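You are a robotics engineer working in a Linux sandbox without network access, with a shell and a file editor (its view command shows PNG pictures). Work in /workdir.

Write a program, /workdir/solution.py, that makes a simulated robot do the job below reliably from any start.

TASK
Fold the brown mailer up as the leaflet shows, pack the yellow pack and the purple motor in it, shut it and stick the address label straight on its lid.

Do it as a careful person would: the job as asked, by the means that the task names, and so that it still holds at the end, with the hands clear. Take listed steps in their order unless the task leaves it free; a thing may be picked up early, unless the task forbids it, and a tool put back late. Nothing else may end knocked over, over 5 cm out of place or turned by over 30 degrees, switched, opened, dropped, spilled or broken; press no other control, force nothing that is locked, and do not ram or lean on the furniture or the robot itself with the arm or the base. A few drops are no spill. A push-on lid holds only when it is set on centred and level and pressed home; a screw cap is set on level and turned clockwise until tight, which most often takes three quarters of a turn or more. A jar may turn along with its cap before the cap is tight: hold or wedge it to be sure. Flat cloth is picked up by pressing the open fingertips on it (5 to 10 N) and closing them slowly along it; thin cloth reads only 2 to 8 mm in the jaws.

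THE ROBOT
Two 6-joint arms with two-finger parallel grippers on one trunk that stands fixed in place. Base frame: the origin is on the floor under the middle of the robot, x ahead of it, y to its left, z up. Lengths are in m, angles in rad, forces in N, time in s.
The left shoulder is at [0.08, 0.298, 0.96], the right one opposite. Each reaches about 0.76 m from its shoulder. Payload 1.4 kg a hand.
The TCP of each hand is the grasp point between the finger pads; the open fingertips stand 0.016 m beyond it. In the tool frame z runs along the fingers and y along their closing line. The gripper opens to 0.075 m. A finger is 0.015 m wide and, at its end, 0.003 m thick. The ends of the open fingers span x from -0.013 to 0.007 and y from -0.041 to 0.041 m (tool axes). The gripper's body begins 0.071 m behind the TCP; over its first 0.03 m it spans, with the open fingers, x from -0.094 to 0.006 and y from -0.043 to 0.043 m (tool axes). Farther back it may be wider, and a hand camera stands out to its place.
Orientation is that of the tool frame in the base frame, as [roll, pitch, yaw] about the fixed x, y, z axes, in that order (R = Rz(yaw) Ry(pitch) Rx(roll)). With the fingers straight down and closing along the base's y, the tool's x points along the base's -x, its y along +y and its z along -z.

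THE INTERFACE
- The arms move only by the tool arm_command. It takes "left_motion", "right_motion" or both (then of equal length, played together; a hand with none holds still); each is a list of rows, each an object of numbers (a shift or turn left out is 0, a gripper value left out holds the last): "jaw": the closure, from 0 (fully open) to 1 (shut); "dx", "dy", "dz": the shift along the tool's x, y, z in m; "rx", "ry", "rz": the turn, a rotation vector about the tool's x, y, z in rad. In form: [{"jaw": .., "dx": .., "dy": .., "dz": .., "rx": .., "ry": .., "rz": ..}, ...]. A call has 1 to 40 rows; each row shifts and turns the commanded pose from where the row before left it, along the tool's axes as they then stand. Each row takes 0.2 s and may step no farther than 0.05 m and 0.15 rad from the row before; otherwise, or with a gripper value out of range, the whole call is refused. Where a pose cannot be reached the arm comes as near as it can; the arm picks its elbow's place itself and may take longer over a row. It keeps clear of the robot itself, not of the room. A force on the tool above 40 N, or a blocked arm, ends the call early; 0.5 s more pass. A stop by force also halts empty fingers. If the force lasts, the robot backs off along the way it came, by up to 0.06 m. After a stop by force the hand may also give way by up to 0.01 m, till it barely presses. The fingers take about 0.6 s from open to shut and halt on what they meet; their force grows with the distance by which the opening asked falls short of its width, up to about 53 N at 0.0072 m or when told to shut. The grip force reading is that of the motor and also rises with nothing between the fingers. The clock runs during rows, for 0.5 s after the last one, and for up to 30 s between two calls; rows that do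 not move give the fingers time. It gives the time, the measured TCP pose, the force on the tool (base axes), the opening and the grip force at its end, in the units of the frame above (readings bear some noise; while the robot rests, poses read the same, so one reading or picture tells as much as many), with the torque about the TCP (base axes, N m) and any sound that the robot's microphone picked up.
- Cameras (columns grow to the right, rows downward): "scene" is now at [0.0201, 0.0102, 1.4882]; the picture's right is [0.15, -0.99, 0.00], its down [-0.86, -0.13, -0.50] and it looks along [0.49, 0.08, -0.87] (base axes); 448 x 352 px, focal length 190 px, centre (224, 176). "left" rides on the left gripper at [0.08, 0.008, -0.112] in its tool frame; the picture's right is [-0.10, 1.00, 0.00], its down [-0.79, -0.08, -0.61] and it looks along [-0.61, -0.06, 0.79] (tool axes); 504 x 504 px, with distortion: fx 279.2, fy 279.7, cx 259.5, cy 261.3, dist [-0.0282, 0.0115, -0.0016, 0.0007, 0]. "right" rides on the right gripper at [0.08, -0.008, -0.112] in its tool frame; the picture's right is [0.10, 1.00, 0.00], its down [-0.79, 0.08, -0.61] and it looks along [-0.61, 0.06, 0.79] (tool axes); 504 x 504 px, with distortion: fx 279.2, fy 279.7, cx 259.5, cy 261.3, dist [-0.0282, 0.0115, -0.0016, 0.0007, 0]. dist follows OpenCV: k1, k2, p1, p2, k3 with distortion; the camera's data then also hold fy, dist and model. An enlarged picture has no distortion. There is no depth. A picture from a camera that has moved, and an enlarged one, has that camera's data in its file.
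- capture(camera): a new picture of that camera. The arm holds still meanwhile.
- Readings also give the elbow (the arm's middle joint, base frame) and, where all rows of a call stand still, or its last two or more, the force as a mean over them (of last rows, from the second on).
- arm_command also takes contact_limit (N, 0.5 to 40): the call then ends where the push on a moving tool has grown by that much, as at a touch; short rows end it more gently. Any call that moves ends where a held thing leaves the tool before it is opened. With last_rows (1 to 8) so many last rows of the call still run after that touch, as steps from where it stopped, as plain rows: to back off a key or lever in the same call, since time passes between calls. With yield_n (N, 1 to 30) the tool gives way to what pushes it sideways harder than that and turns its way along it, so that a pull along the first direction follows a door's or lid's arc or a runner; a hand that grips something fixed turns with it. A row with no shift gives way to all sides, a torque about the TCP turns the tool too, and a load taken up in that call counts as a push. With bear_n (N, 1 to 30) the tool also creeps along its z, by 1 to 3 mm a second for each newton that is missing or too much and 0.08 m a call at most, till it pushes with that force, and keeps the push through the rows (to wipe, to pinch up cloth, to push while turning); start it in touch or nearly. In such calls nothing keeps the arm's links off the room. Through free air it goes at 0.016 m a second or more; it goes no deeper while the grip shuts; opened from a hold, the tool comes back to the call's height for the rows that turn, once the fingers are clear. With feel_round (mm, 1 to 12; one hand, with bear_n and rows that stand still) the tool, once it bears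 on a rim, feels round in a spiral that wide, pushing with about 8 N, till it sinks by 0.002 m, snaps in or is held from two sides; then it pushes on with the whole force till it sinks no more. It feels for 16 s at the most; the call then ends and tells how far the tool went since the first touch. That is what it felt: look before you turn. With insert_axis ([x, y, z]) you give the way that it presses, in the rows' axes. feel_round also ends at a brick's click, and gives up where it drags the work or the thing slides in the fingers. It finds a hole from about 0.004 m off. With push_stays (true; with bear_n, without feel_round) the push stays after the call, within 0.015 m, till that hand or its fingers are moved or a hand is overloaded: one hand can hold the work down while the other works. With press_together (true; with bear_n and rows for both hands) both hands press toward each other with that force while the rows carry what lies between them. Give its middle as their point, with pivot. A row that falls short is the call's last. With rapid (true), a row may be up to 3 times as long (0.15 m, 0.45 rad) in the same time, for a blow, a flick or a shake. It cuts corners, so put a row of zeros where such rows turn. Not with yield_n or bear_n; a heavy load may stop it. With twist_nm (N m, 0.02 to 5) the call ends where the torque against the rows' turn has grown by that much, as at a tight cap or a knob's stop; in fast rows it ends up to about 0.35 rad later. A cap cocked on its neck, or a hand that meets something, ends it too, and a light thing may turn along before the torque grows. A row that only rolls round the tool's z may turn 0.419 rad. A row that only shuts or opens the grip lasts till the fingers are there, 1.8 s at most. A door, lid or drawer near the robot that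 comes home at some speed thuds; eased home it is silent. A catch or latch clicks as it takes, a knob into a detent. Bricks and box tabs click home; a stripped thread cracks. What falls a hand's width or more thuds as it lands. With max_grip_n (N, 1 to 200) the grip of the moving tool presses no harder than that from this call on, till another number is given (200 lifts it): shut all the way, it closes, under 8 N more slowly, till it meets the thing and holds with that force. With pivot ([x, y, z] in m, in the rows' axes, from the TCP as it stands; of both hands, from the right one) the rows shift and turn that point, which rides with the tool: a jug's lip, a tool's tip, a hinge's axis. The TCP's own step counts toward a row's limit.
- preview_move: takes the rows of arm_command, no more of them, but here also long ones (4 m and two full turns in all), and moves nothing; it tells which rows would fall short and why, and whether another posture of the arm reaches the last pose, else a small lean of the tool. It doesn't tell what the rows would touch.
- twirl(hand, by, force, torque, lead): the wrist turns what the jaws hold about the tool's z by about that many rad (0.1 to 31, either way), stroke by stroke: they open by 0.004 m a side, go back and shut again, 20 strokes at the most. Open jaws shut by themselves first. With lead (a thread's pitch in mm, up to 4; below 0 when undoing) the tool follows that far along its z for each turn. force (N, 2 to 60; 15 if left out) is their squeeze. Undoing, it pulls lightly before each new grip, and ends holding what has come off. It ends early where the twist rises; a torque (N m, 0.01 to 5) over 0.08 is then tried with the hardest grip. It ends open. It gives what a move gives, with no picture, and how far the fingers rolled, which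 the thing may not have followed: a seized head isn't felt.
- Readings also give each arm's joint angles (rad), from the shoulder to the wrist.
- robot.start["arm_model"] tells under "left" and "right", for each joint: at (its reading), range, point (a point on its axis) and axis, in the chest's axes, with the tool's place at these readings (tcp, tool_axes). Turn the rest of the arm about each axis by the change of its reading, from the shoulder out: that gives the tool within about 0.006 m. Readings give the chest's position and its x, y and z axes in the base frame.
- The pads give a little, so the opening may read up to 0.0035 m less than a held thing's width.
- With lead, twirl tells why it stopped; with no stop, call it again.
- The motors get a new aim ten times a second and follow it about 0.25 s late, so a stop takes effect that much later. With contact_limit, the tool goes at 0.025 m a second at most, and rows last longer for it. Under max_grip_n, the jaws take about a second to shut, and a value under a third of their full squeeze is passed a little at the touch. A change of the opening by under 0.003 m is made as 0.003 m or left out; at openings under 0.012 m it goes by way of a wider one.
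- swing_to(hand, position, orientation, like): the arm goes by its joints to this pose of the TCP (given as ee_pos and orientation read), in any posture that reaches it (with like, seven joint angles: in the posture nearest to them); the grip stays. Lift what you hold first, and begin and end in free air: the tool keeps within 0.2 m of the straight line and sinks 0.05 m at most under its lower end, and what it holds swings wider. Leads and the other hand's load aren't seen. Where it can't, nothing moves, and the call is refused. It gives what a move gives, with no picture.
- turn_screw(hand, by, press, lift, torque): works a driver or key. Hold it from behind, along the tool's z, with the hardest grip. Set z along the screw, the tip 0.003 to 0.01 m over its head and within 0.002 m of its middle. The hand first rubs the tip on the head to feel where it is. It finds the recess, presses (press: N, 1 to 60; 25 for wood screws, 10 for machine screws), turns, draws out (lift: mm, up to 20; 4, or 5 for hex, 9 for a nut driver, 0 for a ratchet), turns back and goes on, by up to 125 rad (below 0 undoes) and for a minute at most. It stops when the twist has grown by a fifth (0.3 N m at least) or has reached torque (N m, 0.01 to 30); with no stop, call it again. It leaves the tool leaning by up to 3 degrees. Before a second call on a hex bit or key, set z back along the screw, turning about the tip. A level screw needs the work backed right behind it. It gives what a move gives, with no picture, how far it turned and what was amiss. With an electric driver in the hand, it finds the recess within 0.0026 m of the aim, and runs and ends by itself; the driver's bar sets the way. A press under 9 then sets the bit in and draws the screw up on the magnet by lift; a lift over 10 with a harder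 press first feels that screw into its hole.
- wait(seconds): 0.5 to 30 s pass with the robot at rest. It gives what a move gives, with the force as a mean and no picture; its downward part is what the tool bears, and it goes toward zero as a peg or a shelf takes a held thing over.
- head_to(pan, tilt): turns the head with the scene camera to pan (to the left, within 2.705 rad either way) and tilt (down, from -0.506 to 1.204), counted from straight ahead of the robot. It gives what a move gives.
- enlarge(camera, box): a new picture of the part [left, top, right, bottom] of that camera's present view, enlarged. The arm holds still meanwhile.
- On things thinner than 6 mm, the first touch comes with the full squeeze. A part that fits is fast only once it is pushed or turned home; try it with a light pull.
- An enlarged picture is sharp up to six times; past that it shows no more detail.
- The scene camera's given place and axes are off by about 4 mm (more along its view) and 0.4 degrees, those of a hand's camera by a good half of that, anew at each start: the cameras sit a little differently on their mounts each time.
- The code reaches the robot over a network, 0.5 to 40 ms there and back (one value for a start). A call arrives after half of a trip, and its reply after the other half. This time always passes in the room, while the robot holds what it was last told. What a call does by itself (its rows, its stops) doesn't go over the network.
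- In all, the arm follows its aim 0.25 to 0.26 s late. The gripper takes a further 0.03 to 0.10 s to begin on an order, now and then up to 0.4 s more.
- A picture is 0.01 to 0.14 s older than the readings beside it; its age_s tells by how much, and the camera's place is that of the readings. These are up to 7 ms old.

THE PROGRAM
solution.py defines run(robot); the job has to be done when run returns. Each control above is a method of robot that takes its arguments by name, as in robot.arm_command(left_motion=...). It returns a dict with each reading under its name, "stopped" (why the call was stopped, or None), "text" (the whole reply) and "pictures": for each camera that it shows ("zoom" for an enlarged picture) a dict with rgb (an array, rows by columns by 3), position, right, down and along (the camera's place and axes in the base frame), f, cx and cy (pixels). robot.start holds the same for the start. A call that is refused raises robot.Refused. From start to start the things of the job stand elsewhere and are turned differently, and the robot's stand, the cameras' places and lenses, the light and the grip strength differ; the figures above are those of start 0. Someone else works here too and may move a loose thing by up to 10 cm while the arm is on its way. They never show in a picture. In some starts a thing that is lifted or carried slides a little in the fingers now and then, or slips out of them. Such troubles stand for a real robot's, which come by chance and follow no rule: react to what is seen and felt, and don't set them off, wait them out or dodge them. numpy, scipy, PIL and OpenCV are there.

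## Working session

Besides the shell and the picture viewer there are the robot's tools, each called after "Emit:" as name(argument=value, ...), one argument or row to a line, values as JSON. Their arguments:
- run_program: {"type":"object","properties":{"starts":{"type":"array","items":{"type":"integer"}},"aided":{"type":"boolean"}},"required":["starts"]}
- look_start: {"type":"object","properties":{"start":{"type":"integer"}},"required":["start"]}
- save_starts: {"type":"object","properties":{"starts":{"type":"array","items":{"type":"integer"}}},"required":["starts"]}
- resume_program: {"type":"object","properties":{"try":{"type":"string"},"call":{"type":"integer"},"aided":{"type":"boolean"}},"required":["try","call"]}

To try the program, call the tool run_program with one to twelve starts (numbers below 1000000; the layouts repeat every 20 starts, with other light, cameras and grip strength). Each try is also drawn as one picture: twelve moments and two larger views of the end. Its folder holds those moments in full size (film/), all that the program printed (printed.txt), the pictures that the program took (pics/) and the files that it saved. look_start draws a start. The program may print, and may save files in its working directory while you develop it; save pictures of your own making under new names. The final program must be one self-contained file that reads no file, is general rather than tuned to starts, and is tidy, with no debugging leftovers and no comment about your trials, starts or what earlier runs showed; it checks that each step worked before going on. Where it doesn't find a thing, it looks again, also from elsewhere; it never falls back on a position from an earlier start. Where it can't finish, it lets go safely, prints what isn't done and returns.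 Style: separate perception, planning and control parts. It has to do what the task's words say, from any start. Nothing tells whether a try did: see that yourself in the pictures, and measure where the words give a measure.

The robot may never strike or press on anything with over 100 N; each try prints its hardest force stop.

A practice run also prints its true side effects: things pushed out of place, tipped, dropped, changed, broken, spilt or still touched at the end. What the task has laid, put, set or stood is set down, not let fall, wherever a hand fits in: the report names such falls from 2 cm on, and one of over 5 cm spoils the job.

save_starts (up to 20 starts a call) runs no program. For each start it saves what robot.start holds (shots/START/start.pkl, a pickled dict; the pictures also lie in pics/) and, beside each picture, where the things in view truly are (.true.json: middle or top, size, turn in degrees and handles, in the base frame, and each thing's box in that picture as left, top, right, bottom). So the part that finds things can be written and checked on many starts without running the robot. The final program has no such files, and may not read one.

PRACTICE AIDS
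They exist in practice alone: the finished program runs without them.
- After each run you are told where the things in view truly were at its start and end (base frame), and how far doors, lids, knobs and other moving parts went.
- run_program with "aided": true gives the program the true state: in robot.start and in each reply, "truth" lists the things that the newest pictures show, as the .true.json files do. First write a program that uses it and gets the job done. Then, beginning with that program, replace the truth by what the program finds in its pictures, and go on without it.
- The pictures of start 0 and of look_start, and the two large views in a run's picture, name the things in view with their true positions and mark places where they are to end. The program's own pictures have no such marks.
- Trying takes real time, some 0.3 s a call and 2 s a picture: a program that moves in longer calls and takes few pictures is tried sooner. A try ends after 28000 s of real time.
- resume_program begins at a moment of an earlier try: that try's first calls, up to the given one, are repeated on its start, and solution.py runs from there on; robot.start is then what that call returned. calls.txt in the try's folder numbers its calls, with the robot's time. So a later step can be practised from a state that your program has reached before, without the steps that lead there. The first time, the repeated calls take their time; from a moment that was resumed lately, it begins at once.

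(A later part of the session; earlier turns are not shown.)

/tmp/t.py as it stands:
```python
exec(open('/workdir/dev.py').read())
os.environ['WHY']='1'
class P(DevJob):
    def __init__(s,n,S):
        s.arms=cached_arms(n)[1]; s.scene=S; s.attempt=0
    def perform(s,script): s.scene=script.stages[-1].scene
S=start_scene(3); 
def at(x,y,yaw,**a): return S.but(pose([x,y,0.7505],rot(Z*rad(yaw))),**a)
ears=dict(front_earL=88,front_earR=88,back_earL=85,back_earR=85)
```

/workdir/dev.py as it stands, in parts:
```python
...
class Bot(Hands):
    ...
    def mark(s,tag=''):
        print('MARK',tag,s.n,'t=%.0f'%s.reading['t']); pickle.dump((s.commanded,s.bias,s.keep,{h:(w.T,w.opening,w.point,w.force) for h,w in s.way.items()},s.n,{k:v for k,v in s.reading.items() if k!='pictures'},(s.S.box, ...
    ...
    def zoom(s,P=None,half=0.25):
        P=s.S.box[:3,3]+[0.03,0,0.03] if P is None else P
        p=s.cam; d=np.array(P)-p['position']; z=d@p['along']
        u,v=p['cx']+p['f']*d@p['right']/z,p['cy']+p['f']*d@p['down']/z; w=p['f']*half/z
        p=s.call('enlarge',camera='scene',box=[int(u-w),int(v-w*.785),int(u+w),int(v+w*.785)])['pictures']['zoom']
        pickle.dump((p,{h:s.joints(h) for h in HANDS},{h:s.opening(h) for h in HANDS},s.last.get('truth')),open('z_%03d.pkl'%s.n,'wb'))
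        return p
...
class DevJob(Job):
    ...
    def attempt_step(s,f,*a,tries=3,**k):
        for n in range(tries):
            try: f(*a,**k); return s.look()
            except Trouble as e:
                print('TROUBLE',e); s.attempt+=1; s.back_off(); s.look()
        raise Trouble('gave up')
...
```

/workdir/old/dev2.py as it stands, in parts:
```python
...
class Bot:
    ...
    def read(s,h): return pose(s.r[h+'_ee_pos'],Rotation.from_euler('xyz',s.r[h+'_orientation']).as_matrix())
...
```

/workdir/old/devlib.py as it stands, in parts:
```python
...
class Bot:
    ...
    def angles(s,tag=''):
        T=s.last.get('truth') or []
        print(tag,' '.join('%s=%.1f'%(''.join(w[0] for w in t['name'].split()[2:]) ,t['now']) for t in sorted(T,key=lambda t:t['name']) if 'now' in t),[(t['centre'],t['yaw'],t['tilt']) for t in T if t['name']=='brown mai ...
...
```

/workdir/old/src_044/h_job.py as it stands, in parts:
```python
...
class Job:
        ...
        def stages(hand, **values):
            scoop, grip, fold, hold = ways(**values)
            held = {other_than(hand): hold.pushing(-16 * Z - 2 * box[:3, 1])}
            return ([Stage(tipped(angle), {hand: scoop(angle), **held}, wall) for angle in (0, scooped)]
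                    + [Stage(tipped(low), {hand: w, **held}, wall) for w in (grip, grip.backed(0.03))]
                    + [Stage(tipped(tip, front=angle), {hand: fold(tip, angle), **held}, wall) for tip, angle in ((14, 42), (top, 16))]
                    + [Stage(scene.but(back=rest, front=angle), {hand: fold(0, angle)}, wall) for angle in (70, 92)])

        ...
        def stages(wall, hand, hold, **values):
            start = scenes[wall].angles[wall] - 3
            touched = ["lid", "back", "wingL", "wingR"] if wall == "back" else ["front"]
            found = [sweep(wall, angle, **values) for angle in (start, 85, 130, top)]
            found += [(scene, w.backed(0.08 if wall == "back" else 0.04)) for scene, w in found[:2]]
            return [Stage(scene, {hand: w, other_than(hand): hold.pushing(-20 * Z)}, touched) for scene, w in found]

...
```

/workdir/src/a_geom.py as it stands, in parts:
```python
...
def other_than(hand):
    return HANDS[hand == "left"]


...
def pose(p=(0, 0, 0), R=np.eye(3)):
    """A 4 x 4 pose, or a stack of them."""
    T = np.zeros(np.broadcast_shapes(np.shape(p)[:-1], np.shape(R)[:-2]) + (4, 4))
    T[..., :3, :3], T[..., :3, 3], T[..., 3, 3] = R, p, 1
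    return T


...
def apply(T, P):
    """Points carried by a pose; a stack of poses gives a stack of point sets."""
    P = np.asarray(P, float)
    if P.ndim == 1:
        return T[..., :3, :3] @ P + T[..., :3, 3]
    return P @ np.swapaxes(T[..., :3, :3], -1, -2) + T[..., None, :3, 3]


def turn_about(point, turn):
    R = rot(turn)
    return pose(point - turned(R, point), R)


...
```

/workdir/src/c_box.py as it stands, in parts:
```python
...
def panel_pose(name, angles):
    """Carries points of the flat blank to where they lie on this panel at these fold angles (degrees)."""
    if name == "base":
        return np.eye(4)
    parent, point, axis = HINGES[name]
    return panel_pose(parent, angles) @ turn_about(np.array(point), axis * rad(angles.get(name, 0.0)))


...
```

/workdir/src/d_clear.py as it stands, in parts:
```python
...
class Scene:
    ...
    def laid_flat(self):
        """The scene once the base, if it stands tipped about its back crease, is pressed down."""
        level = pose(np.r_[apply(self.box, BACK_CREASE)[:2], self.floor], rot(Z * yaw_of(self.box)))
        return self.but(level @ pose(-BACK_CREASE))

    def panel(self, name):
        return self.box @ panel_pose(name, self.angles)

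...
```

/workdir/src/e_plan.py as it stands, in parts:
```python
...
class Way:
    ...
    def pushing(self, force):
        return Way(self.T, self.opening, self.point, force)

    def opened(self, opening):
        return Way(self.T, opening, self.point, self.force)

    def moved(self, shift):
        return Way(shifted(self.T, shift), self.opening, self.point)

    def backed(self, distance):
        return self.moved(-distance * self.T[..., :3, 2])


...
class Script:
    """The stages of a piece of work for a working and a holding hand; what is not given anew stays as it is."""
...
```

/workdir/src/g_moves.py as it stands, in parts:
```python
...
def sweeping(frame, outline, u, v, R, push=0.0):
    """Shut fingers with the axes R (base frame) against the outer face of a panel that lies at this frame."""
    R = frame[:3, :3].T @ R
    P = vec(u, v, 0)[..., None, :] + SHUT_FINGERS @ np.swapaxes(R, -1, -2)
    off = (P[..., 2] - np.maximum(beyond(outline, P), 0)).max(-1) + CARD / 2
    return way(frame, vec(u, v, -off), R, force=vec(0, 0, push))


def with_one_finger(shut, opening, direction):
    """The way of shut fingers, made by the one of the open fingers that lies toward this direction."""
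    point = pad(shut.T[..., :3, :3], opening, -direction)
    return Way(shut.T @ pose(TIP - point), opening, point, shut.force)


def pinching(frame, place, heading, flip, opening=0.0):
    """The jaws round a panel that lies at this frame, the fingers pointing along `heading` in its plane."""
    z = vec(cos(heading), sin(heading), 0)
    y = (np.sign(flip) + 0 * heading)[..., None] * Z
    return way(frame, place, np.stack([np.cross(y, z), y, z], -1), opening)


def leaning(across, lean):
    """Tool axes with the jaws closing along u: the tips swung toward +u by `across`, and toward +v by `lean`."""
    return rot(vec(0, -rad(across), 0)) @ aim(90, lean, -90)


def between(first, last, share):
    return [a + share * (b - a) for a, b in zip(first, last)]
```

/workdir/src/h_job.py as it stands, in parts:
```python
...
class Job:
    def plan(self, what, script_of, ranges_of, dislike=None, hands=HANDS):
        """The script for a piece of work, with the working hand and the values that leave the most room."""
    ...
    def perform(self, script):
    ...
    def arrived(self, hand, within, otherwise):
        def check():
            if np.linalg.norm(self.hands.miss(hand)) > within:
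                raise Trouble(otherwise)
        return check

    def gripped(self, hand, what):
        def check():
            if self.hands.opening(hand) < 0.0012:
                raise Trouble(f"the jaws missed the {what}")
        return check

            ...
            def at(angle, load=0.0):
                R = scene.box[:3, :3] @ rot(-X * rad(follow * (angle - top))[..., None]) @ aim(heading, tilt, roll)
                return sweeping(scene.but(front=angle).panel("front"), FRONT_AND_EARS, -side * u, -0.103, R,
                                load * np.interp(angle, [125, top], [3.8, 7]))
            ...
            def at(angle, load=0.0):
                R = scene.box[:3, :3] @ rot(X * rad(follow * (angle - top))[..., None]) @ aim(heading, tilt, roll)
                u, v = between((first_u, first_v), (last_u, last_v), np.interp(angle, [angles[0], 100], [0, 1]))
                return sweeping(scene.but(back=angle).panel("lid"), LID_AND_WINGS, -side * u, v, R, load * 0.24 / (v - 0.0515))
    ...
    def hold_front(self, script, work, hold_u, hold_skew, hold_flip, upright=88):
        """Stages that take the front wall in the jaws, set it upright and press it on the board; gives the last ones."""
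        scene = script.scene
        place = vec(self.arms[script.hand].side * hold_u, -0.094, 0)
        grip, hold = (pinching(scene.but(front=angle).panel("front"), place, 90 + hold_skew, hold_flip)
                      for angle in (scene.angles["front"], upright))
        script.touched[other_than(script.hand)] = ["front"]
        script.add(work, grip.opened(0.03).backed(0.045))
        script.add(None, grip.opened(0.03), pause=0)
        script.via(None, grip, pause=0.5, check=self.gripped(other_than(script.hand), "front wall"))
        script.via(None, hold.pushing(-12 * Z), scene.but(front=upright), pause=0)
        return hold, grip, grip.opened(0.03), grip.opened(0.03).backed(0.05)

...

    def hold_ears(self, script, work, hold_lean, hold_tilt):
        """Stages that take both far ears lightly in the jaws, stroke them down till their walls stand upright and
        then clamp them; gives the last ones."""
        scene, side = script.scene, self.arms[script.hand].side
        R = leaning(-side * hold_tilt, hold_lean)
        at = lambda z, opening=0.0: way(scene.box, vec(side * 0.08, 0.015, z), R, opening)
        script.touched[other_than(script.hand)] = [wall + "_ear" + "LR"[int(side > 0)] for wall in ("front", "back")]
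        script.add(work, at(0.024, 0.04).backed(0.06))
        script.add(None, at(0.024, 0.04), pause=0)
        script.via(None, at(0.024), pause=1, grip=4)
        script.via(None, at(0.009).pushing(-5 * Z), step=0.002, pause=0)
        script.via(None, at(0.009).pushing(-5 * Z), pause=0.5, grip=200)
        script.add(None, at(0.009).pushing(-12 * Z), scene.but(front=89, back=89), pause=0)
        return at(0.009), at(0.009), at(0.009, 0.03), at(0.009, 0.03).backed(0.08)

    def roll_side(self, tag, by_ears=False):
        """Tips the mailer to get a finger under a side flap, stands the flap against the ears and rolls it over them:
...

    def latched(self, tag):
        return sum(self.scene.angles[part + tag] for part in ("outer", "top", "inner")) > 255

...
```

View /workdir/v/a.png

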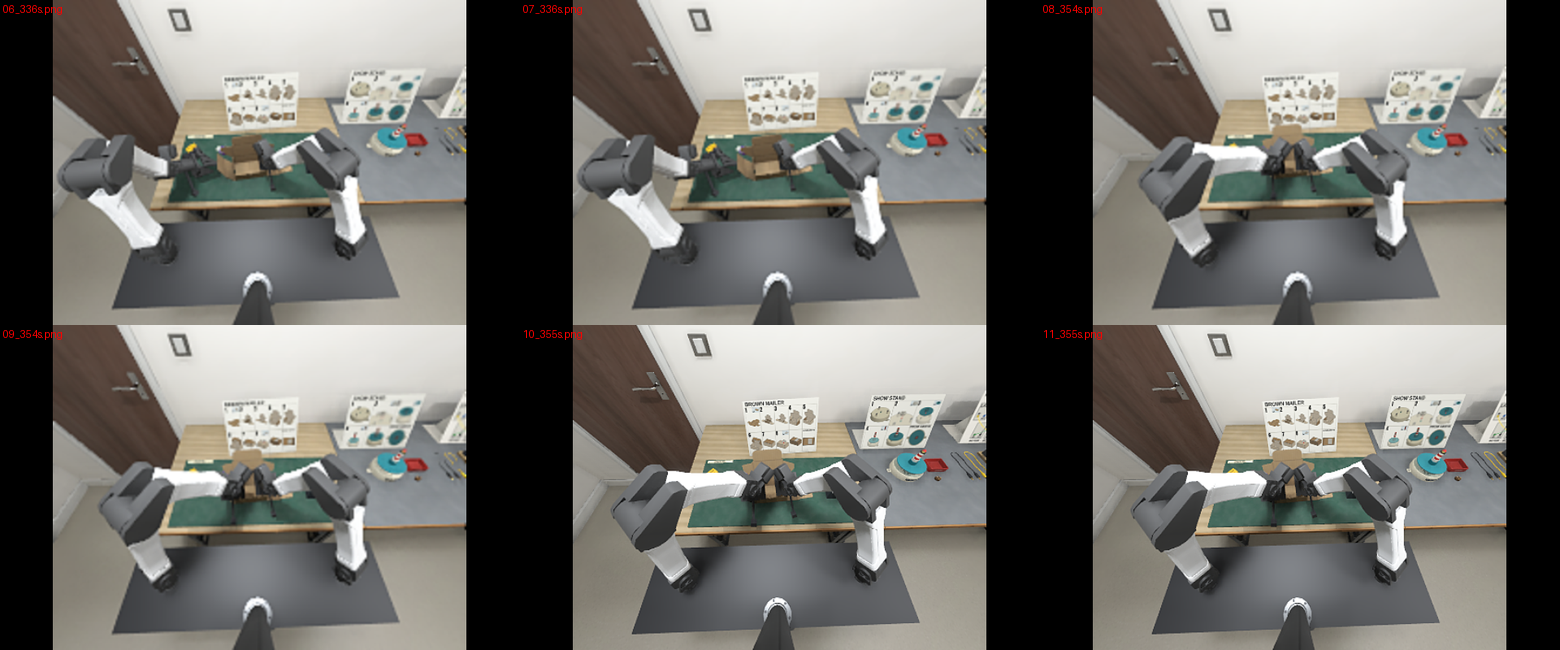

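```bash
cd /workdir
python3 - <<'E'
p='src/h_job.py'; s=open(p).read()
a=s.index('    def hold_ears'); b=s.index('    def latched')
s=s[:a]+'''    def roll_side(self, tag):
        """Tips the mailer to get a finger under a side flap, stands the flap against the ears and rolls it over them:
        one finger bends the inner wall down while the other backs the outer wall, until the tab clicks home."""
        scene, side = self.scene.laid_flat(), 1 if tag == "R" else -1
        box, inward = scene.box, -side * scene.box[:3, 0]
        names, far = [part + tag for part in ("outer", "top", "inner")], "LR"[tag == "L"]
        rest, kink = scene.angles[names[0]], scene.angles[names[1]] + scene.angles[names[2]]
        first = max(rest, 24)
        flat, by_ear = rest + kink / 2 < first, not self.latched(far)
        tipping = box @ pose(0.016 * Z) @ turn_about(-side * 0.083 * X, -side * Y * rad(8)) @ inv(box)

        def script_of(hand, v, lean, first_lean, first_across, across, ear_lean, **hold):
            def bent(outer, over):
                return s.scene.but(box, **dict(zip(names, (outer, min(0.7 * over, 90), max(0.3 * over, over - 90)))))

            def pushed(outer, over, load=1.0):
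                tilt, leant = between((first_across, first_lean), (across, lean), np.interp(outer + over - kink, [62, 102], [0, 1]))
                shut = sweeping(bent(outer, over).panel(names[2]), OUTLINES[names[2]], side * 0.199, v,
                                box[:3, :3] @ leaning(-side * tilt, leant), load * np.interp(over, [kink, kink + 50], [1.2, 2.8]))
                return with_one_finger(shut, np.interp(outer + over - kink, [36, 67], [0.012, 0.07]), inward)

            def straddled(over, gap, tilt, lever):
                tip = apply(panel_pose(names[2], bent(90, over).angles), vec(side * (0.155 + lever), 0, -CARD / 2))
                opening = (0.0845 + gap - side * tip[0]) / cos(tilt)
                R = leaning(-side * tilt, lean)
                return way(box, vec(tip[0], v, tip[2]), R, opening, pad(R, opening, side * X), -(2 + sin(over)) * Z)

            def on_ear(back):
                ear = scene.but(back=back, **{"back_ear" + far: 90}).panel("back_ear" + far)
                T = pinching(ear, vec(-side * 0.101, 0.084, 0), side * ear_lean - 90, side).T
                return Way(T, 0, apply(inv(T[0] if T.ndim == 3 else T) @ box, BACK_CREASE - side * 0.08 * X) * 0 + TIP)

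            s = Script(hand, scene, names + ["front_ear" + tag, "back_ear" + tag], ["back_ear" + far, "back"])
            under = pushed(first - 0.1 * kink, kink - 5 - 0.1 * kink, 0)
            outside = under.moved(-0.04 * inward)
            if by_ear:
                grip, held = on_ear(scene.angles["back"]), on_ear(80)
                s.add(outside.moved(0.02 * Z), grip.opened(0.035).backed(0.05))
                s.add(None, grip.opened(0.035), pause=0)
                s.via(None, grip, pause=0.5, check=self.gripped(other_than(hand), "ear"))
                s.add(None, held.pushing(-3 * Z), scene.but(back=80), step=0.008)
            else:
                release = self.hold_front(s, outside.moved(0.02 * Z), **hold)
                held = release[0]
            if flat:
                s.via(None, held)
                s.add(outside, Way(tipping @ held.T), s.scene.but(tipping @ box))
                s.add(under)
                s.add(pushed(first, kink + 10), held.pushing(-2 * Z), bent(first, kink + 10), step=0.008, pause=0)
            else:
                s.add(under)
            s.via(None, held.pushing(-12 * Z), pause=0)
            for outer in np.linspace(first, 91, 5)[1:]:
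                s.add(pushed(outer, kink + 12), None, bent(outer, kink + 12))
            if by_ear:
                s.add(None, on_ear(87).pushing(-12 * Z), s.scene.but(back=87))
            for over in (45, 70, 88):
                if over > kink + 12:
                    s.add(pushed(90, over), None, bent(90, over), step=0.012)
            for over, gap, tilt, lever in ((112, 0.004, 18, 0.04), (130, 0.004, 10, 0.046), (150, 0.003, 3, 0.052)):
                s.add(straddled(over, gap, tilt, lever), None, bent(90, over), step=0.008)
            s.stages[-1].pause, s.stages[-1].check = 0, self.arrived(hand, 0.02, "the fingers did not get round the side wall")
            home = straddled(180, 0.003, -2, 0.047)
            if by_ear:
                s.via(home.opened(0.0105), step=0.004, pause=1)
                s.via(straddled(155, 0.002, 3, 0.052), pause=0)
                s.via(None, on_ear(87), pause=0)
                s.via(None, on_ear(87).opened(0.02), pause=0)
                s.add(None, on_ear(87).opened(0.02).backed(0.03).moved(0.05 * Z - 0.03 * -inward))
                s.scene = s.scene.but(back=84)
                release = self.hold_front(s, None, **hold)
            s.add(home.opened(0.0105), None, bent(90, 180), step=0.004, pause=1)
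            s.via(home.opened(0.026).pushing(0 * Z), pause=0)
            s.add(home.opened(0.026).backed(0.07))
            for w in release:
                s.via(None, w)
            return s

        self.perform(self.plan("roll the side wall", script_of, lambda hand: dict(
            v=(-0.025, 0.005), lean=(0, 45), first_lean=(0, 35), first_across=(45, 58), across=(25, 40), ear_lean=(32, 50), **self.HOLD_FRONT),
            lambda v, lean, **_: 0.1 * abs(v) + 1e-4 * lean, [HANDS[side > 0]]))

'''+s[b:]
s=s.replace("return Way(T, 0, apply(inv(T[0] if T.ndim == 3 else T) @ box, BACK_CREASE - side * 0.08 * X) * 0 + TIP)","return Way(T, 0, apply(inv(T), apply(box, BACK_CREASE - side * 0.08 * X)))")
open(p,'w').write(s)
E
cat > /tmp/t1.py <<'E'
exec(open('/tmp/t.py').read())
p=P(3,at(0.439,0.031,-82,front=81,back=74,**ears)); p.roll_side('L')
E
python3 /tmp/t1.py
```

```text
NO PLAN roll the side wall left v=-1.14e-07 lean=0 first_lean=26.9 first_across=58 across=40 ear_lean=38 hold_u=0.028 hold_skew=50 hold_flip=-0.871 -0.04702429181883867
    0 l sl0.27/0.27 all44 fl44 tr62 pack105 | r sl-0.57/-0.57 all45 fl100 tr166 tuck45 q[ 0.7  0.5  1.9  0.4  1.8 -2.6] arms 201/205
    1 l sl0.27/0.27 all44 fl44 tr62 pack105 | r sl-0.60/-0.60 all14 fl53 tr178 tuck14 q[ 0.7  0.6  1.9  0.3  1.7 -2.7] arms 211/217
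    3 l sl0.27/0.27 all44 fl44 tr62 pack105 | r sl-0.59/-0.59 all-1 fl51 tr153 front_earR-1 q[ 0.7  0.6  2.   0.1  1.8 -2.6] arms 200/205
    5 l sl0.27/0.27 all24 fl24 tr61 innerL80 | r sl-0.59/-0.59 all-1 fl67 tr167 front_earR-1 q[ 0.6  0.5  2.1  0.   1.7 -2.6] arms 217/210
    6 l sl0.31/0.31 all17 fl24 tr67 innerL17 | r sl-0.59/-0.59 all-1 fl67 tr167 front_earR-1 q[ 0.6  0.5  2.1  0.   1.7 -2.6] arms 187/181
    7 l sl0.29/0.29 all25 fl43 tr69 innerL25 | r sl-0.59/-0.59 all-1 fl51 tr155 front_earR-1 q[ 0.7  0.6  2.   0.1  1.8 -2.6] arms 168/163
    9 l sl0.27/0.27 all28 fl51 tr71 innerL28 | r sl-0.59/-0.59 all-1 fl51 tr118 front_earR-1 q[ 0.7  0.7  2.   0.3  1.7 -2.6] arms 146/148
    10 l sl0.37/0.37 all39 fl55 tr81 innerL39 | r sl-0.59/-0.59 all-1 fl51 tr118 front_earR-1 q[ 0.7  0.7  2.   0.3  1.7 -2.6] arms 126/140
    11 l sl0.52/0.50 all39 fl79 tr112 innerL39 | r sl-0.59/-0.59 all-1 fl51 tr118 front_earR-1 q[ 0.7  0.7  2.   0.3  1.7 -2.6] arms 113/120
    12 l sl0.60/0.59 all20 fl89 tr146 wingL20 | r sl-0.59/-0.59 all-1 fl51 tr118 front_earR-1 q[ 0.7  0.7  2.   0.3  1.7 -2.6] arms 91/95
    13 l sl0.60/0.59 all12 fl89 tr146 wingL12 | r sl-0.59/-0.59 all-1 fl46 tr102 front_earR-1 q[ 0.7  0.7  2.2  0.1  1.8 -2.7] arms 96/92
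    14 l sl0.62/0.63 all-0 fl76 tr144 wingL-0 | r sl-0.59/-0.59 all-1 fl46 tr102 front_earR-1 q[ 0.7  0.7  2.2  0.1  1.8 -2.7] arms 75/79
    15 l sl0.62/0.66 all-11 fl60 tr141 wingL-11 | r sl-0.59/-0.59 all-1 fl46 tr102 front_earR-1 q[ 0.7  0.7  2.2  0.1  1.8 -2.7] arms 64/77
    16 l sl0.63/0.67 all-15 fl46 tr138 wingL-15 | r sl-0.59/-0.59 all-1 fl46 tr102 front_earR-1 q[ 0.7  0.7  2.2  0.1  1.8 -2.7] arms 65/80
    17 l sl0.85/0.87 all-15 fl56 tr147 wingL-15 | r sl-0.59/-0.59 all-1 fl46 tr102 front_earR-1 q[ 0.7  0.7  2.2  0.1  1.8 -2.7] arms 52/65
    18 l sl0.81/0.81 all-15 fl47 tr148 lid-15 | r sl-0.59/-0.59 all-1 fl46 tr102 front_earR-1 q[ 0.7  0.7  2.2  0.1  1.8 -2.7] arms 30/48
    19 l sl0.74/0.74 all-17 fl39 tr150 lid-17 | r sl-0.59/-0.59 all-1 fl46 tr102 front_earR-1 q[ 0.7  0.7  2.2  0.1  1.8 -2.7] arms 46/37
    24 l sl0.74/0.75 all-16 fl37 tr149 lid-16 | r sl-0.64/-0.64 all61 fl121 tr149 tuck61 q[ 0.7  0.3  2.2  0.1  1.8 -2.7] arms 76/76
    25 l sl0.74/0.75 all-13 fl37 tr149 lid-13 | r sl0.48/0.48 all49 fl66 tr163 feeder49 arms 83/73
    26 l sl0.74/0.75 all-13 fl37 tr149 lid-13 | r sl0.53/0.53 all12 fl37 tr155 front_earR12 arms 48/46
    29 l sl0.68/0.68 all-15 fl38 tr150 tuck-15 | r sl0.47/0.60 all11 fl40 tr151 front_earR11 arms 56/68
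    31 l sl0.45/0.45 all-12 fl108 tr173 tuck-12 | r sl0.47/0.60 all11 fl40 tr151 front_earR11 arms 51/74Traceback (most recent call last):
  File "/tmp/t1.py", line 2, in <module>
    p=P(3,at(0.439,0.031,-82,front=81,back=74,**ears)); p.roll_side('L')
                                                        ~~~~~~~~~~~^^^^^
  File "/workdir/src/h_job.py", line 354, in roll_side
    self.perform(self.plan("roll the side wall", script_of, lambda hand: dict(
                 ~~~~~~~~~^^^^^^^^^^^^^^^^^^^^^^^^^^^^^^^^^^^^^^^^^^^^^^^^^^^^
        v=(-0.025, 0.005), lean=(0, 45), first_lean=(0, 35), first_across=(45, 58), across=(25, 40), ear_lean=(32, 50), **self.HOLD_FRONT),
        ^^^^^^^^^^^^^^^^^^^^^^^^^^^^^^^^^^^^^^^^^^^^^^^^^^^^^^^^^^^^^^^^^^^^^^^^^^^^^^^^^^^^^^^^^^^^^^^^^^^^^^^^^^^^^^^^^^^^^^^^^^^^^^^^^^^
        lambda v, lean, **_: 0.1 * abs(v) + 1e-4 * lean, [HANDS[side > 0]]))
        ^^^^^^^^^^^^^^^^^^^^^^^^^^^^^^^^^^^^^^^^^^^^^^^^^^^^^^^^^^^^^^^^^^^
  File "<string>", line 83, in plan
  File "/workdir/src/h_job.py", line 15, in plan
    raise Trouble("no room to " + what)
Trouble: no room to roll the side wall
```

```bash
cd /workdir && sed -i 's/side \* ear_lean - 90, side).T/side * ear_lean - 90, -side).T/' src/h_job.py && python3 /tmp/t1.py
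```

```text
plan roll the side wall left v=-3.97e-05 lean=31.5 first_lean=15.4 first_across=58 across=27.5 ear_lean=50 hold_u=0.0445 hold_skew=36.5 hold_flip=-0.698 room 2 cost 215 9.2s
    0 l sl0.25/0.25 all48 fl48 tr78 pack76 | r sl0.68/0.68 all48 fl95 tr125 tuck48 arms 228/225
    1 l sl0.25/0.25 all48 fl48 tr78 pack76 | r sl0.84/0.84 all21 fl53 tr148 lid21 arms 227/229
    3 l sl0.25/0.25 all48 fl48 tr78 pack76 | r sl0.79/0.81 all2 fl51 tr126 back_earR2 arms 219/227
    5 l sl0.25/0.25 all28 fl28 tr78 pack70 | r sl0.71/0.71 all2 fl67 tr140 back_earR2 arms 251/247
    6 l sl0.27/0.27 all20 fl28 tr84 innerL20 | r sl0.71/0.71 all2 fl67 tr140 back_earR2 arms 222/216
    7 l sl0.28/0.25 all23 fl47 tr86 innerL23 | r sl0.79/0.80 all2 fl51 tr130 back_earR2 arms 186/182
    9 l sl0.29/0.27 all29 fl54 tr88 innerL29 | r sl0.79/0.86 all2 fl51 tr90 back_earR2 arms 161/163
    10 l sl0.44/0.42 all38 fl59 tr86 innerL38 | r sl0.79/0.86 all2 fl51 tr90 back_earR2 arms 138/136
    11 l sl0.35/0.35 all40 fl84 tr88 innerL40 | r sl0.79/0.86 all2 fl51 tr90 back_earR2 arms 123/116
    12 l sl0.28/0.28 all42 fl99 tr90 innerL42 | r sl0.79/0.86 all2 fl51 tr90 back_earR2 arms 100/97
    13 l sl0.28/0.28 all42 fl99 tr90 innerL42 | r sl0.76/0.74 all2 fl40 tr72 back_earR2 arms 96/96
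    14 l sl0.35/0.35 all34 fl89 tr83 tuck34 | r sl0.76/0.74 all2 fl40 tr72 back_earR2 arms 75/81
    15 l sl0.42/0.43 all22 fl73 tr77 tuck22 | r sl0.76/0.74 all2 fl40 tr72 back_earR2 arms 65/77
    16 l sl0.47/0.46 all21 fl59 tr75 tuck21 | r sl0.76/0.74 all2 fl40 tr72 back_earR2 arms 63/79
    17 l sl0.53/0.54 all19 fl52 tr76 lid19 | r sl0.76/0.74 all2 fl40 tr72 back_earR2 arms 64/68
    18 l sl0.59/0.61 all18 fl44 tr79 wingL18 | r sl0.76/0.74 all2 fl40 tr72 back_earR2 arms 46/47
    19 l sl0.66/0.67 all18 fl35 tr81 lid18 | r sl0.76/0.74 all2 fl40 tr72 back_earR2 arms 25/36
    24 l sl0.66/0.68 all18 fl33 tr81 lid18 | r sl0.48/0.48 all44 fl110 tr114 tuck44 arms 64/63
    25 l sl0.66/0.68 all18 fl33 tr81 outerL18 | r sl0.50/0.50 all60 fl91 tr164 front_earR60 arms 45/36
    26 l sl0.66/0.68 all18 fl33 tr81 outerL18 | r sl0.63/0.63 all21 fl55 tr153 front_earR21 arms 27/26
    29 l sl0.68/0.69 all14 fl34 tr82 outerL14 | r sl0.70/0.78 all17 fl58 tr149 front17 arms 22/33
    31 l sl0.46/0.46 all55 fl94 tr64 tuck55 | r sl0.70/0.78 all17 fl58 tr149 front17 arms 40/52
```

```bash
cd /workdir && sed -i 's/s.add(None, held.pushing(-3 \* Z), scene.but(back=80), step=0.008)/s.add(None, held.pushing(-3 * Z), scene.but(back=80, **{"back_ear" + far: 90}), step=0.008)/' src/h_job.py && cat > solution.py <<'E'
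exec(open('/workdir/dev.py').read())
def run(robot):
    j=DevJob(robot,3)
    j.slow=True; j.watch='back front front_earL back_earL outerL topL innerL'
    j.attempt_step(j.roll_side,'L',tries=1); j.b.mark(); print(j.b.sounds)
    j.b.zoom(half=0.12)
E
python3 dry.py 3 runs/056_start3/mark_3_30*.pkl
```

```text
plan roll the side wall left v=0.00125 lean=32.5 first_lean=18.6 first_across=53.1 across=25 ear_lean=46.2 hold_u=0.0449 hold_skew=36.1 hold_flip=-0.415 room 6 cost 113 10.3s
MARK  143 t=345
[]
dry ok t=345
```

```bash
cd /workdir && WHY=1 python3 dry.py 3 runs/056_start3/mark_3_30*.pkl | cut -c1-130 | sed -n '2,5p;12,26p'
```

```text
    0 l sl0.34/0.34 all49 fl49 tr75 pack86 | r sl0.72/0.72 all37 fl97 tr135 tuck37 arms 223/220
    1 l sl0.34/0.34 all49 fl49 tr75 pack86 | r sl0.87/0.87 all14 fl53 tr153 wingR14 arms 234/228
    3 l sl0.34/0.34 all49 fl49 tr75 pack86 | r sl0.81/0.83 all6 fl52 tr131 back_earR6 arms 233/233
    5 l sl0.34/0.34 all29 fl29 tr75 pack78 | r sl0.74/0.74 all6 fl67 tr144 back_earR6 arms 230/235
    13 l sl0.28/0.28 all40 fl102 tr91 innerL40 | r sl0.77/0.81 all6 fl49 tr79 back_earR6 arms 99/97
    14 l sl0.34/0.35 all30 fl92 tr84 tuck30 | r sl0.77/0.81 all6 fl49 tr79 back_earR6 arms 78/80
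    15 l sl0.41/0.43 all19 fl76 tr77 tuck19 | r sl0.77/0.81 all6 fl49 tr79 back_earR6 arms 67/75
    16 l sl0.46/0.48 all20 fl62 tr75 tuck20 | r sl0.77/0.81 all6 fl49 tr79 back_earR6 arms 64/76
    17 l sl0.53/0.54 all19 fl52 tr76 lid19 | r sl0.77/0.81 all6 fl49 tr79 back_earR6 arms 65/68
    18 l sl0.59/0.61 all19 fl44 tr79 wingL19 | r sl0.77/0.81 all6 fl49 tr79 back_earR6 arms 43/47
    19 l sl0.66/0.67 all18 fl35 tr81 lid18 | r sl0.77/0.81 all6 fl49 tr79 back_earR6 arms 23/32
    24 l sl0.66/0.68 all17 fl33 tr81 lid17 | r sl0.50/0.50 all34 fl121 tr120 tuck34 arms 62/61
    25 l sl0.66/0.68 all18 fl33 tr81 outerL18 | r sl0.50/0.50 all55 fl91 tr163 front_earR55 arms 45/36
    26 l sl0.66/0.68 all18 fl33 tr81 outerL18 | r sl0.63/0.63 all19 fl55 tr152 front_earR19 arms 27/25
    29 l sl0.67/0.68 all14 fl34 tr82 front14 | r sl0.70/0.78 all17 fl58 tr149 front17 arms 21/33
    31 l sl0.45/0.45 all54 fl93 tr62 tuck54 | r sl0.70/0.78 all17 fl58 tr149 front17 arms 40/51
MARK  143 t=345
[]
dry ok t=345
```

```bash
cd /workdir && sed -i 's/        script.touched\[other_than(script.hand)\] = \["front"\]/        script.touched = {**script.touched, other_than(script.hand): ["front"]}/' src/h_job.py && python3 dry.py 3 runs/056_start3/mark_3_30*.pkl; ls runs/056_start3/*.pkl
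```

```text
plan roll the side wall left v=-4.47e-05 lean=31.6 first_lean=5.13 first_across=54.1 across=26.3 ear_lean=46.3 hold_u=0.0444 hold_skew=36.5 hold_flip=-0.85 room 12 cost 17 10.6s
MARK  143 t=346
[]
dry ok t=346
runs/056_start3/mark_3_304.30.pkl
runs/056_start3/z_105.pkl
```

Emit:
resume_program(
  try="056_start3",
  call=105,
  aided=true,
)

```text
start 3: the program crashed; ended at 340 s after 24 calls; force stops 0; side effects: motor mailer left front ear is still touched; motor mailer right inner is still touched; motor mailer left inner is still touched; picture: runs/057_start3/film.png
truly, at the start (base frame, m): brown mailer middle [0.415, -0.01, 0.75], turned -90.0 degrees; yellow pack middle [0.58, 0.354, 0.762], turned -41.0 degrees; brown mailer inside top [0.419, -0.01, 0.752], turned -90.0 degrees; purple motor middle [0.569, 0.187, 0.767], turned 68.0 degrees; address label middle [0.418, -0.325, 0.824], turned -90.0 degrees; brown mailer left inner wall middle [0.415, 0.177, 0.75], turned to -0.0 degrees (shut 90.0, open 0.0); brown mailer left wall top middle [0.415, 0.142, 0.75], turned to -0.0 degrees (shut 90.0, open 0.0); brown mailer right front ear middle [0.332, -0.113, 0.75], turned to -0.0 degrees (shut 90.0, open 0.0); brown mailer left front ear middle [0.332, 0.093, 0.75], turned to -0.0 degrees (shut 90.0, open 0.0); brown mailer left outer wall middle [0.415, 0.106, 0.75], turned to -0.0 degrees (shut 90.0, open 0.0); brown mailer right wall top middle [0.415, -0.162, 0.75], turned to -0.0 degrees (shut 90.0, open 0.0); brown mailer right outer wall middle [0.415, -0.126, 0.75], turned to 0.0 degrees (shut 90.0, open 0.0); brown mailer right inner wall middle [0.415, -0.197, 0.75], turned to -0.0 degrees (shut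 90.0, open 0.0); brown mailer front wall middle [0.331, -0.01, 0.75], turned to 0.0 degrees (shut 90.0, open 0.0); brown mailer left back ear middle [0.498, 0.093, 0.75], turned to 0.0 degrees (shut 90.0, open 0.0); brown mailer right back ear middle [0.498, -0.113, 0.75], turned to 0.0 degrees (shut 90.0, open 0.0)
truly, at the end (base frame, m): brown mailer middle [0.265, 0.3, 0.861], turned -114.0 degrees; yellow pack middle [0.58, 0.354, 0.762], turned -41.0 degrees; brown mailer inside top [0.269, 0.299, 0.859], turned -114.0 degrees; purple motor middle [0.569, 0.187, 0.767], turned 68.0 degrees; address label middle [0.418, -0.325, 0.824], turned -90.0 degrees; brown mailer left front ear middle [0.296, 0.361, 0.939], turned to 73.2 degrees (shut 90.0, open 0.0); brown mailer left outer wall middle [0.323, 0.376, 0.904], turned to 57.3 degrees (shut 90.0, open 0.0); brown mailer left wall top middle [0.35, 0.379, 0.927], turned to 0.6 degrees (shut 90.0, open 0.0); brown mailer left inner wall middle [0.377, 0.382, 0.949], turned to -0.2 degrees (shut 90.0, open 0.0); brown mailer left back ear middle [0.349, 0.354, 0.872], turned to 83.2 degrees (shut 90.0, open 0.0); brown mailer front wall middle [0.244, 0.289, 0.928], turned to 67.1 degrees (shut 90.0, open 0.0); brown mailer back wall middle [0.326, 0.283, 0.828], turned to 66.7 degrees (shut 90.0, open 0.0); brown mailer left lid wing middle [0.436, 0.332, 0.867], turned to -13.8 degrees (shut 90.0, open 0.0); brown mailer lid middle [0.397, 0.247, 0.846], turned to -0.4 degrees (shut 90.0, open 0.0); brown mailer right front ear middle [0.233, 0.215, 0.894], turned to 92.6 degrees (shut 90.0, open 0.0); brown mailer right back ear middle [0.285, 0.207, 0.826], turned to 80.6 degrees (shut 90.0, open 0.0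)
truly, parts that move: brown mailer left inner wall turns from 90 (shut) to 0 (open) degrees: -0 at the start, -0.2 to 8.5 on the way, -0.2 at the end; brown mailer left wall top turns from 90 (shut) to 0 (open) degrees: -0 at the start, -0 to 9.7 on the way, 0.6 at the end; brown mailer right front ear turns from 90 (shut) to 0 (open) degrees: -0 at the start, -0 to 93 on the way, 92.6 at the end; brown mailer left front ear turns from 90 (shut) to 0 (open) degrees: -0 at the start, -0 to 90.6 on the way, 73.2 at the end; brown mailer left outer wall turns from 90 (shut) to 0 (open) degrees: -0 at the start, -0 to 63.5 on the way, 57.3 at the end; brown mailer right wall top turns from 90 (shut) to 0 (open) degrees: -0 at the start, -0 to 0.7 on the way, 0.7 at the end; brown mailer right outer wall turns from 90 (shut) to 0 (open) degrees: 0 at the start, 0 to 2.1 on the way, 1.7 at the end; brown mailer right inner wall turns from 90 (shut) to 0 (open) degrees: -0 at the start, -0 to 0.6 on the way, 0.6 at the end
 o12/2 back=87 beL=83 front=81 feL=91 innerL=8 outerL=10 topL=9 | 459 18 -89.0 t6 l err[-1, -1, 1] F[-1, -1, -1] r err[17, 8, 4] F[2, 1, 3]
8 o12/2 back=86 beL=83 front=81 feL=91 innerL=8 outerL=12 topL=9 | 459 18 -89.0 t5 l err[-1, -1, 1] F[-2, -1, -1] r err[15, 7, 1] F[4, -1, 12]
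9 o44/2 back=90 beL=83 front=81 feL=91 innerL=8 outerL=30 topL=9 | 459 18 -89.0 t9 l err[1, -1, 1] F[0, -3, -1] r err[15, 7, 1] F[3, 0, 12]
10 o70/2 back=89 beL=83 front=81 feL=91 innerL=8 outerL=46 topL=9 | 459 18 -89.0 t8 l err[1, -1, 5] F[-2, 1, -1] r err[15, 7, 1] F[2, 1, 11]
11 o70/2 back=89 beL=83 front=80 feL=90 innerL=8 outerL=62 topL=9 | 459 18 -89.0 t9 l err[4, -2, 5] F[-1, 0, 2] r err[15, 7, 1] F[3, 1, 11]
12 o70/2 back=82 beL=83 front=82 feL=90 innerL=3 outerL=52 topL=3 | 460 19 -90.0 t1 l err[3, -1, 0] F[-1, 0, 0] r err[15, 8, 1] F[4, -2, 14]
13 o70/2 back=88 beL=83 front=81 feL=90 innerL=3 outerL=52 topL=3 | 460 19 -90.0 t0 l err[3, -1, 0] F[0, 1, -1] r err[15, 8, 1] F[1, 0, 14]
14 o70/2 back=88 beL=83 front=81 feL=90 innerL=3 outerL=57 topL=3 | 460 19 -90.0 t0 l err[-1, -6, -7] F[-1, -2, 0] r err[15, 7, 1] F[2, 0, 15]
15 o70/2 back=88 beL=83 front=81 feL=90 innerL=3 outerL=55 topL=3 | 459 19 -90.0 t0 l err[-7, -10, -13] F[-1, 1, 1] r err[15, 8, 1] F[3, -1, 13]
16 o70/2 back=88 beL=85 front=81 feL=90 innerL=3 outerL=53 topL=4 | 459 19 -90.0 t0 l err[-10, -12, -16] F[-2, -3, 1] r err[14, 7, 1] F[2, 0, 14]
17 o53/2 back=88 beL=86 front=78 feL=90 innerL=4 outerL=59 topL=5 | 459 19 -90.0 t0 l err[-12, -13, -14] F[-2, 0, 1] r err[14, 7, 1] F[2, 0, 13]
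18 o50/2 back=88 beL=86 front=74 feL=90 innerL=7 outerL=61 topL=7 | 459 19 -90.0 t0 l err[-14, -13, -9] F[-3, -4, 3] r err[14, 7, 1] F[2, 2, 11]
19 o41/2 back=88 beL=86 front=71 feL=78 innerL=8 outerL=64 topL=10 | 459 19 -90.0 t1 l err[-21, -11, 1] F[-5, -8, 9] r err[15, 7, 1] F[2, 1, 12]
TROUBLE the fingers did not get round the side wall
look t=340 back=67 beL=83 beR=81 front=67 feL=73 feR=93 outerL=57 outerR=2 wingL=-14 wingR=6 | 265 300 -114.0 t55
Traceback (most recent call last):
  File "solution.py", line 5, in run
    j.attempt_step(j.roll_side,'L',tries=1); j.b.mark(); print(j.b.sounds)
    ~~~~~~~~~~~~~~^^^^^^^^^^^^^^^^^^^^^^^^^
  File "<string>", line 97, in attempt_step
<run_path>.Trouble: gave up
```

```bash
cd /workdir && cut -c1-200 $(ls -d runs/* | tail -1)/printed.txt | sed -n 1,24p
```

```text
plan roll the side wall left v=-4.47e-05 lean=31.6 first_lean=5.13 first_across=54.1 across=26.3 ear_lean=46.3 hold_u=0.0444 hold_skew=36.5 hold_flip=-0.85 room 12 cost 17 9.8s
1 o12/34 back=74 beL=83 front=81 feL=91 innerL=-0 outerL=0 topL=0 | 439 31 -82.0 t0 l err[0, -1, 0] F[0, 0, 0] r err[-1, -1, 0] F[1, -1, 0]
2 o12/2 back=74 beL=83 front=81 feL=91 innerL=-0 outerL=0 topL=0 | 439 32 -82.0 t0 l err[0, -1, 0] F[0, 0, 0] r err[-1, -1, 1] F[1, 1, -1]
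3 o12/2 back=79 beL=83 front=81 feL=91 innerL=-0 outerL=1 topL=0 | 439 33 -82.0 t0 l err[0, -1, 0] F[0, -1, -1] r err[-2, 0, 1] F[-1, -1, 5]
5 o12/2 back=76 beL=83 front=72 feL=91 innerL=-0 outerL=11 topL=0 | 450 40 -92.0 t6 l err[0, 0, 1] F[0, 0, 0] r err[1, -3, -4] F[-2, 2, -1]
6 o12/2 back=76 beL=83 front=72 feL=91 innerL=1 outerL=11 topL=1 | 459 19 -91.0 t5 l err[-6, 0, -4] F[-3, 0, -2] r err[15, 5, -5] F[1, 2, 0]
7 o12/2 back=87 beL=83 front=81 feL=91 innerL=8 outerL=10 topL=9 | 459 18 -89.0 t6 l err[-1, -1, 1] F[-1, -1, -1] r err[17, 8, 4] F[2, 1, 3]
8 o12/2 back=86 beL=83 front=81 feL=91 innerL=8 outerL=12 topL=9 | 459 18 -89.0 t5 l err[-1, -1, 1] F[-2, -1, -1] r err[15, 7, 1] F[4, -1, 12]
9 o44/2 back=90 beL=83 front=81 feL=91 innerL=8 outerL=30 topL=9 | 459 18 -89.0 t9 l err[1, -1, 1] F[0, -3, -1] r err[15, 7, 1] F[3, 0, 12]
10 o70/2 back=89 beL=83 front=81 feL=91 innerL=8 outerL=46 topL=9 | 459 18 -89.0 t8 l err[1, -1, 5] F[-2, 1, -1] r err[15, 7, 1] F[2, 1, 11]
11 o70/2 back=89 beL=83 front=80 feL=90 innerL=8 outerL=62 topL=9 | 459 18 -89.0 t9 l err[4, -2, 5] F[-1, 0, 2] r err[15, 7, 1] F[3, 1, 11]
12 o70/2 back=82 beL=83 front=82 feL=90 innerL=3 outerL=52 topL=3 | 460 19 -90.0 t1 l err[3, -1, 0] F[-1, 0, 0] r err[15, 8, 1] F[4, -2, 14]
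13 o70/2 back=88 beL=83 front=81 feL=90 innerL=3 outerL=52 topL=3 | 460 19 -90.0 t0 l err[3, -1, 0] F[0, 1, -1] r err[15, 8, 1] F[1, 0, 14]
14 o70/2 back=88 beL=83 front=81 feL=90 innerL=3 outerL=57 topL=3 | 460 19 -90.0 t0 l err[-1, -6, -7] F[-1, -2, 0] r err[15, 7, 1] F[2, 0, 15]
15 o70/2 back=88 beL=83 front=81 feL=90 innerL=3 outerL=55 topL=3 | 459 19 -90.0 t0 l err[-7, -10, -13] F[-1, 1, 1] r err[15, 8, 1] F[3, -1, 13]
16 o70/2 back=88 beL=85 front=81 feL=90 innerL=3 outerL=53 topL=4 | 459 19 -90.0 t0 l err[-10, -12, -16] F[-2, -3, 1] r err[14, 7, 1] F[2, 0, 14]
17 o53/2 back=88 beL=86 front=78 feL=90 innerL=4 outerL=59 topL=5 | 459 19 -90.0 t0 l err[-12, -13, -14] F[-2, 0, 1] r err[14, 7, 1] F[2, 0, 13]
18 o50/2 back=88 beL=86 front=74 feL=90 innerL=7 outerL=61 topL=7 | 459 19 -90.0 t0 l err[-14, -13, -9] F[-3, -4, 3] r err[14, 7, 1] F[2, 2, 11]
19 o41/2 back=88 beL=86 front=71 feL=78 innerL=8 outerL=64 topL=10 | 459 19 -90.0 t1 l err[-21, -11, 1] F[-5, -8, 9] r err[15, 7, 1] F[2, 1, 12]
TROUBLE the fingers did not get round the side wall
look t=340 back=67 beL=83 beR=81 front=67 feL=73 feR=93 outerL=57 outerR=2 wingL=-14 wingR=6 | 265 300 -114.0 t55
Traceback (most recent call last):
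```

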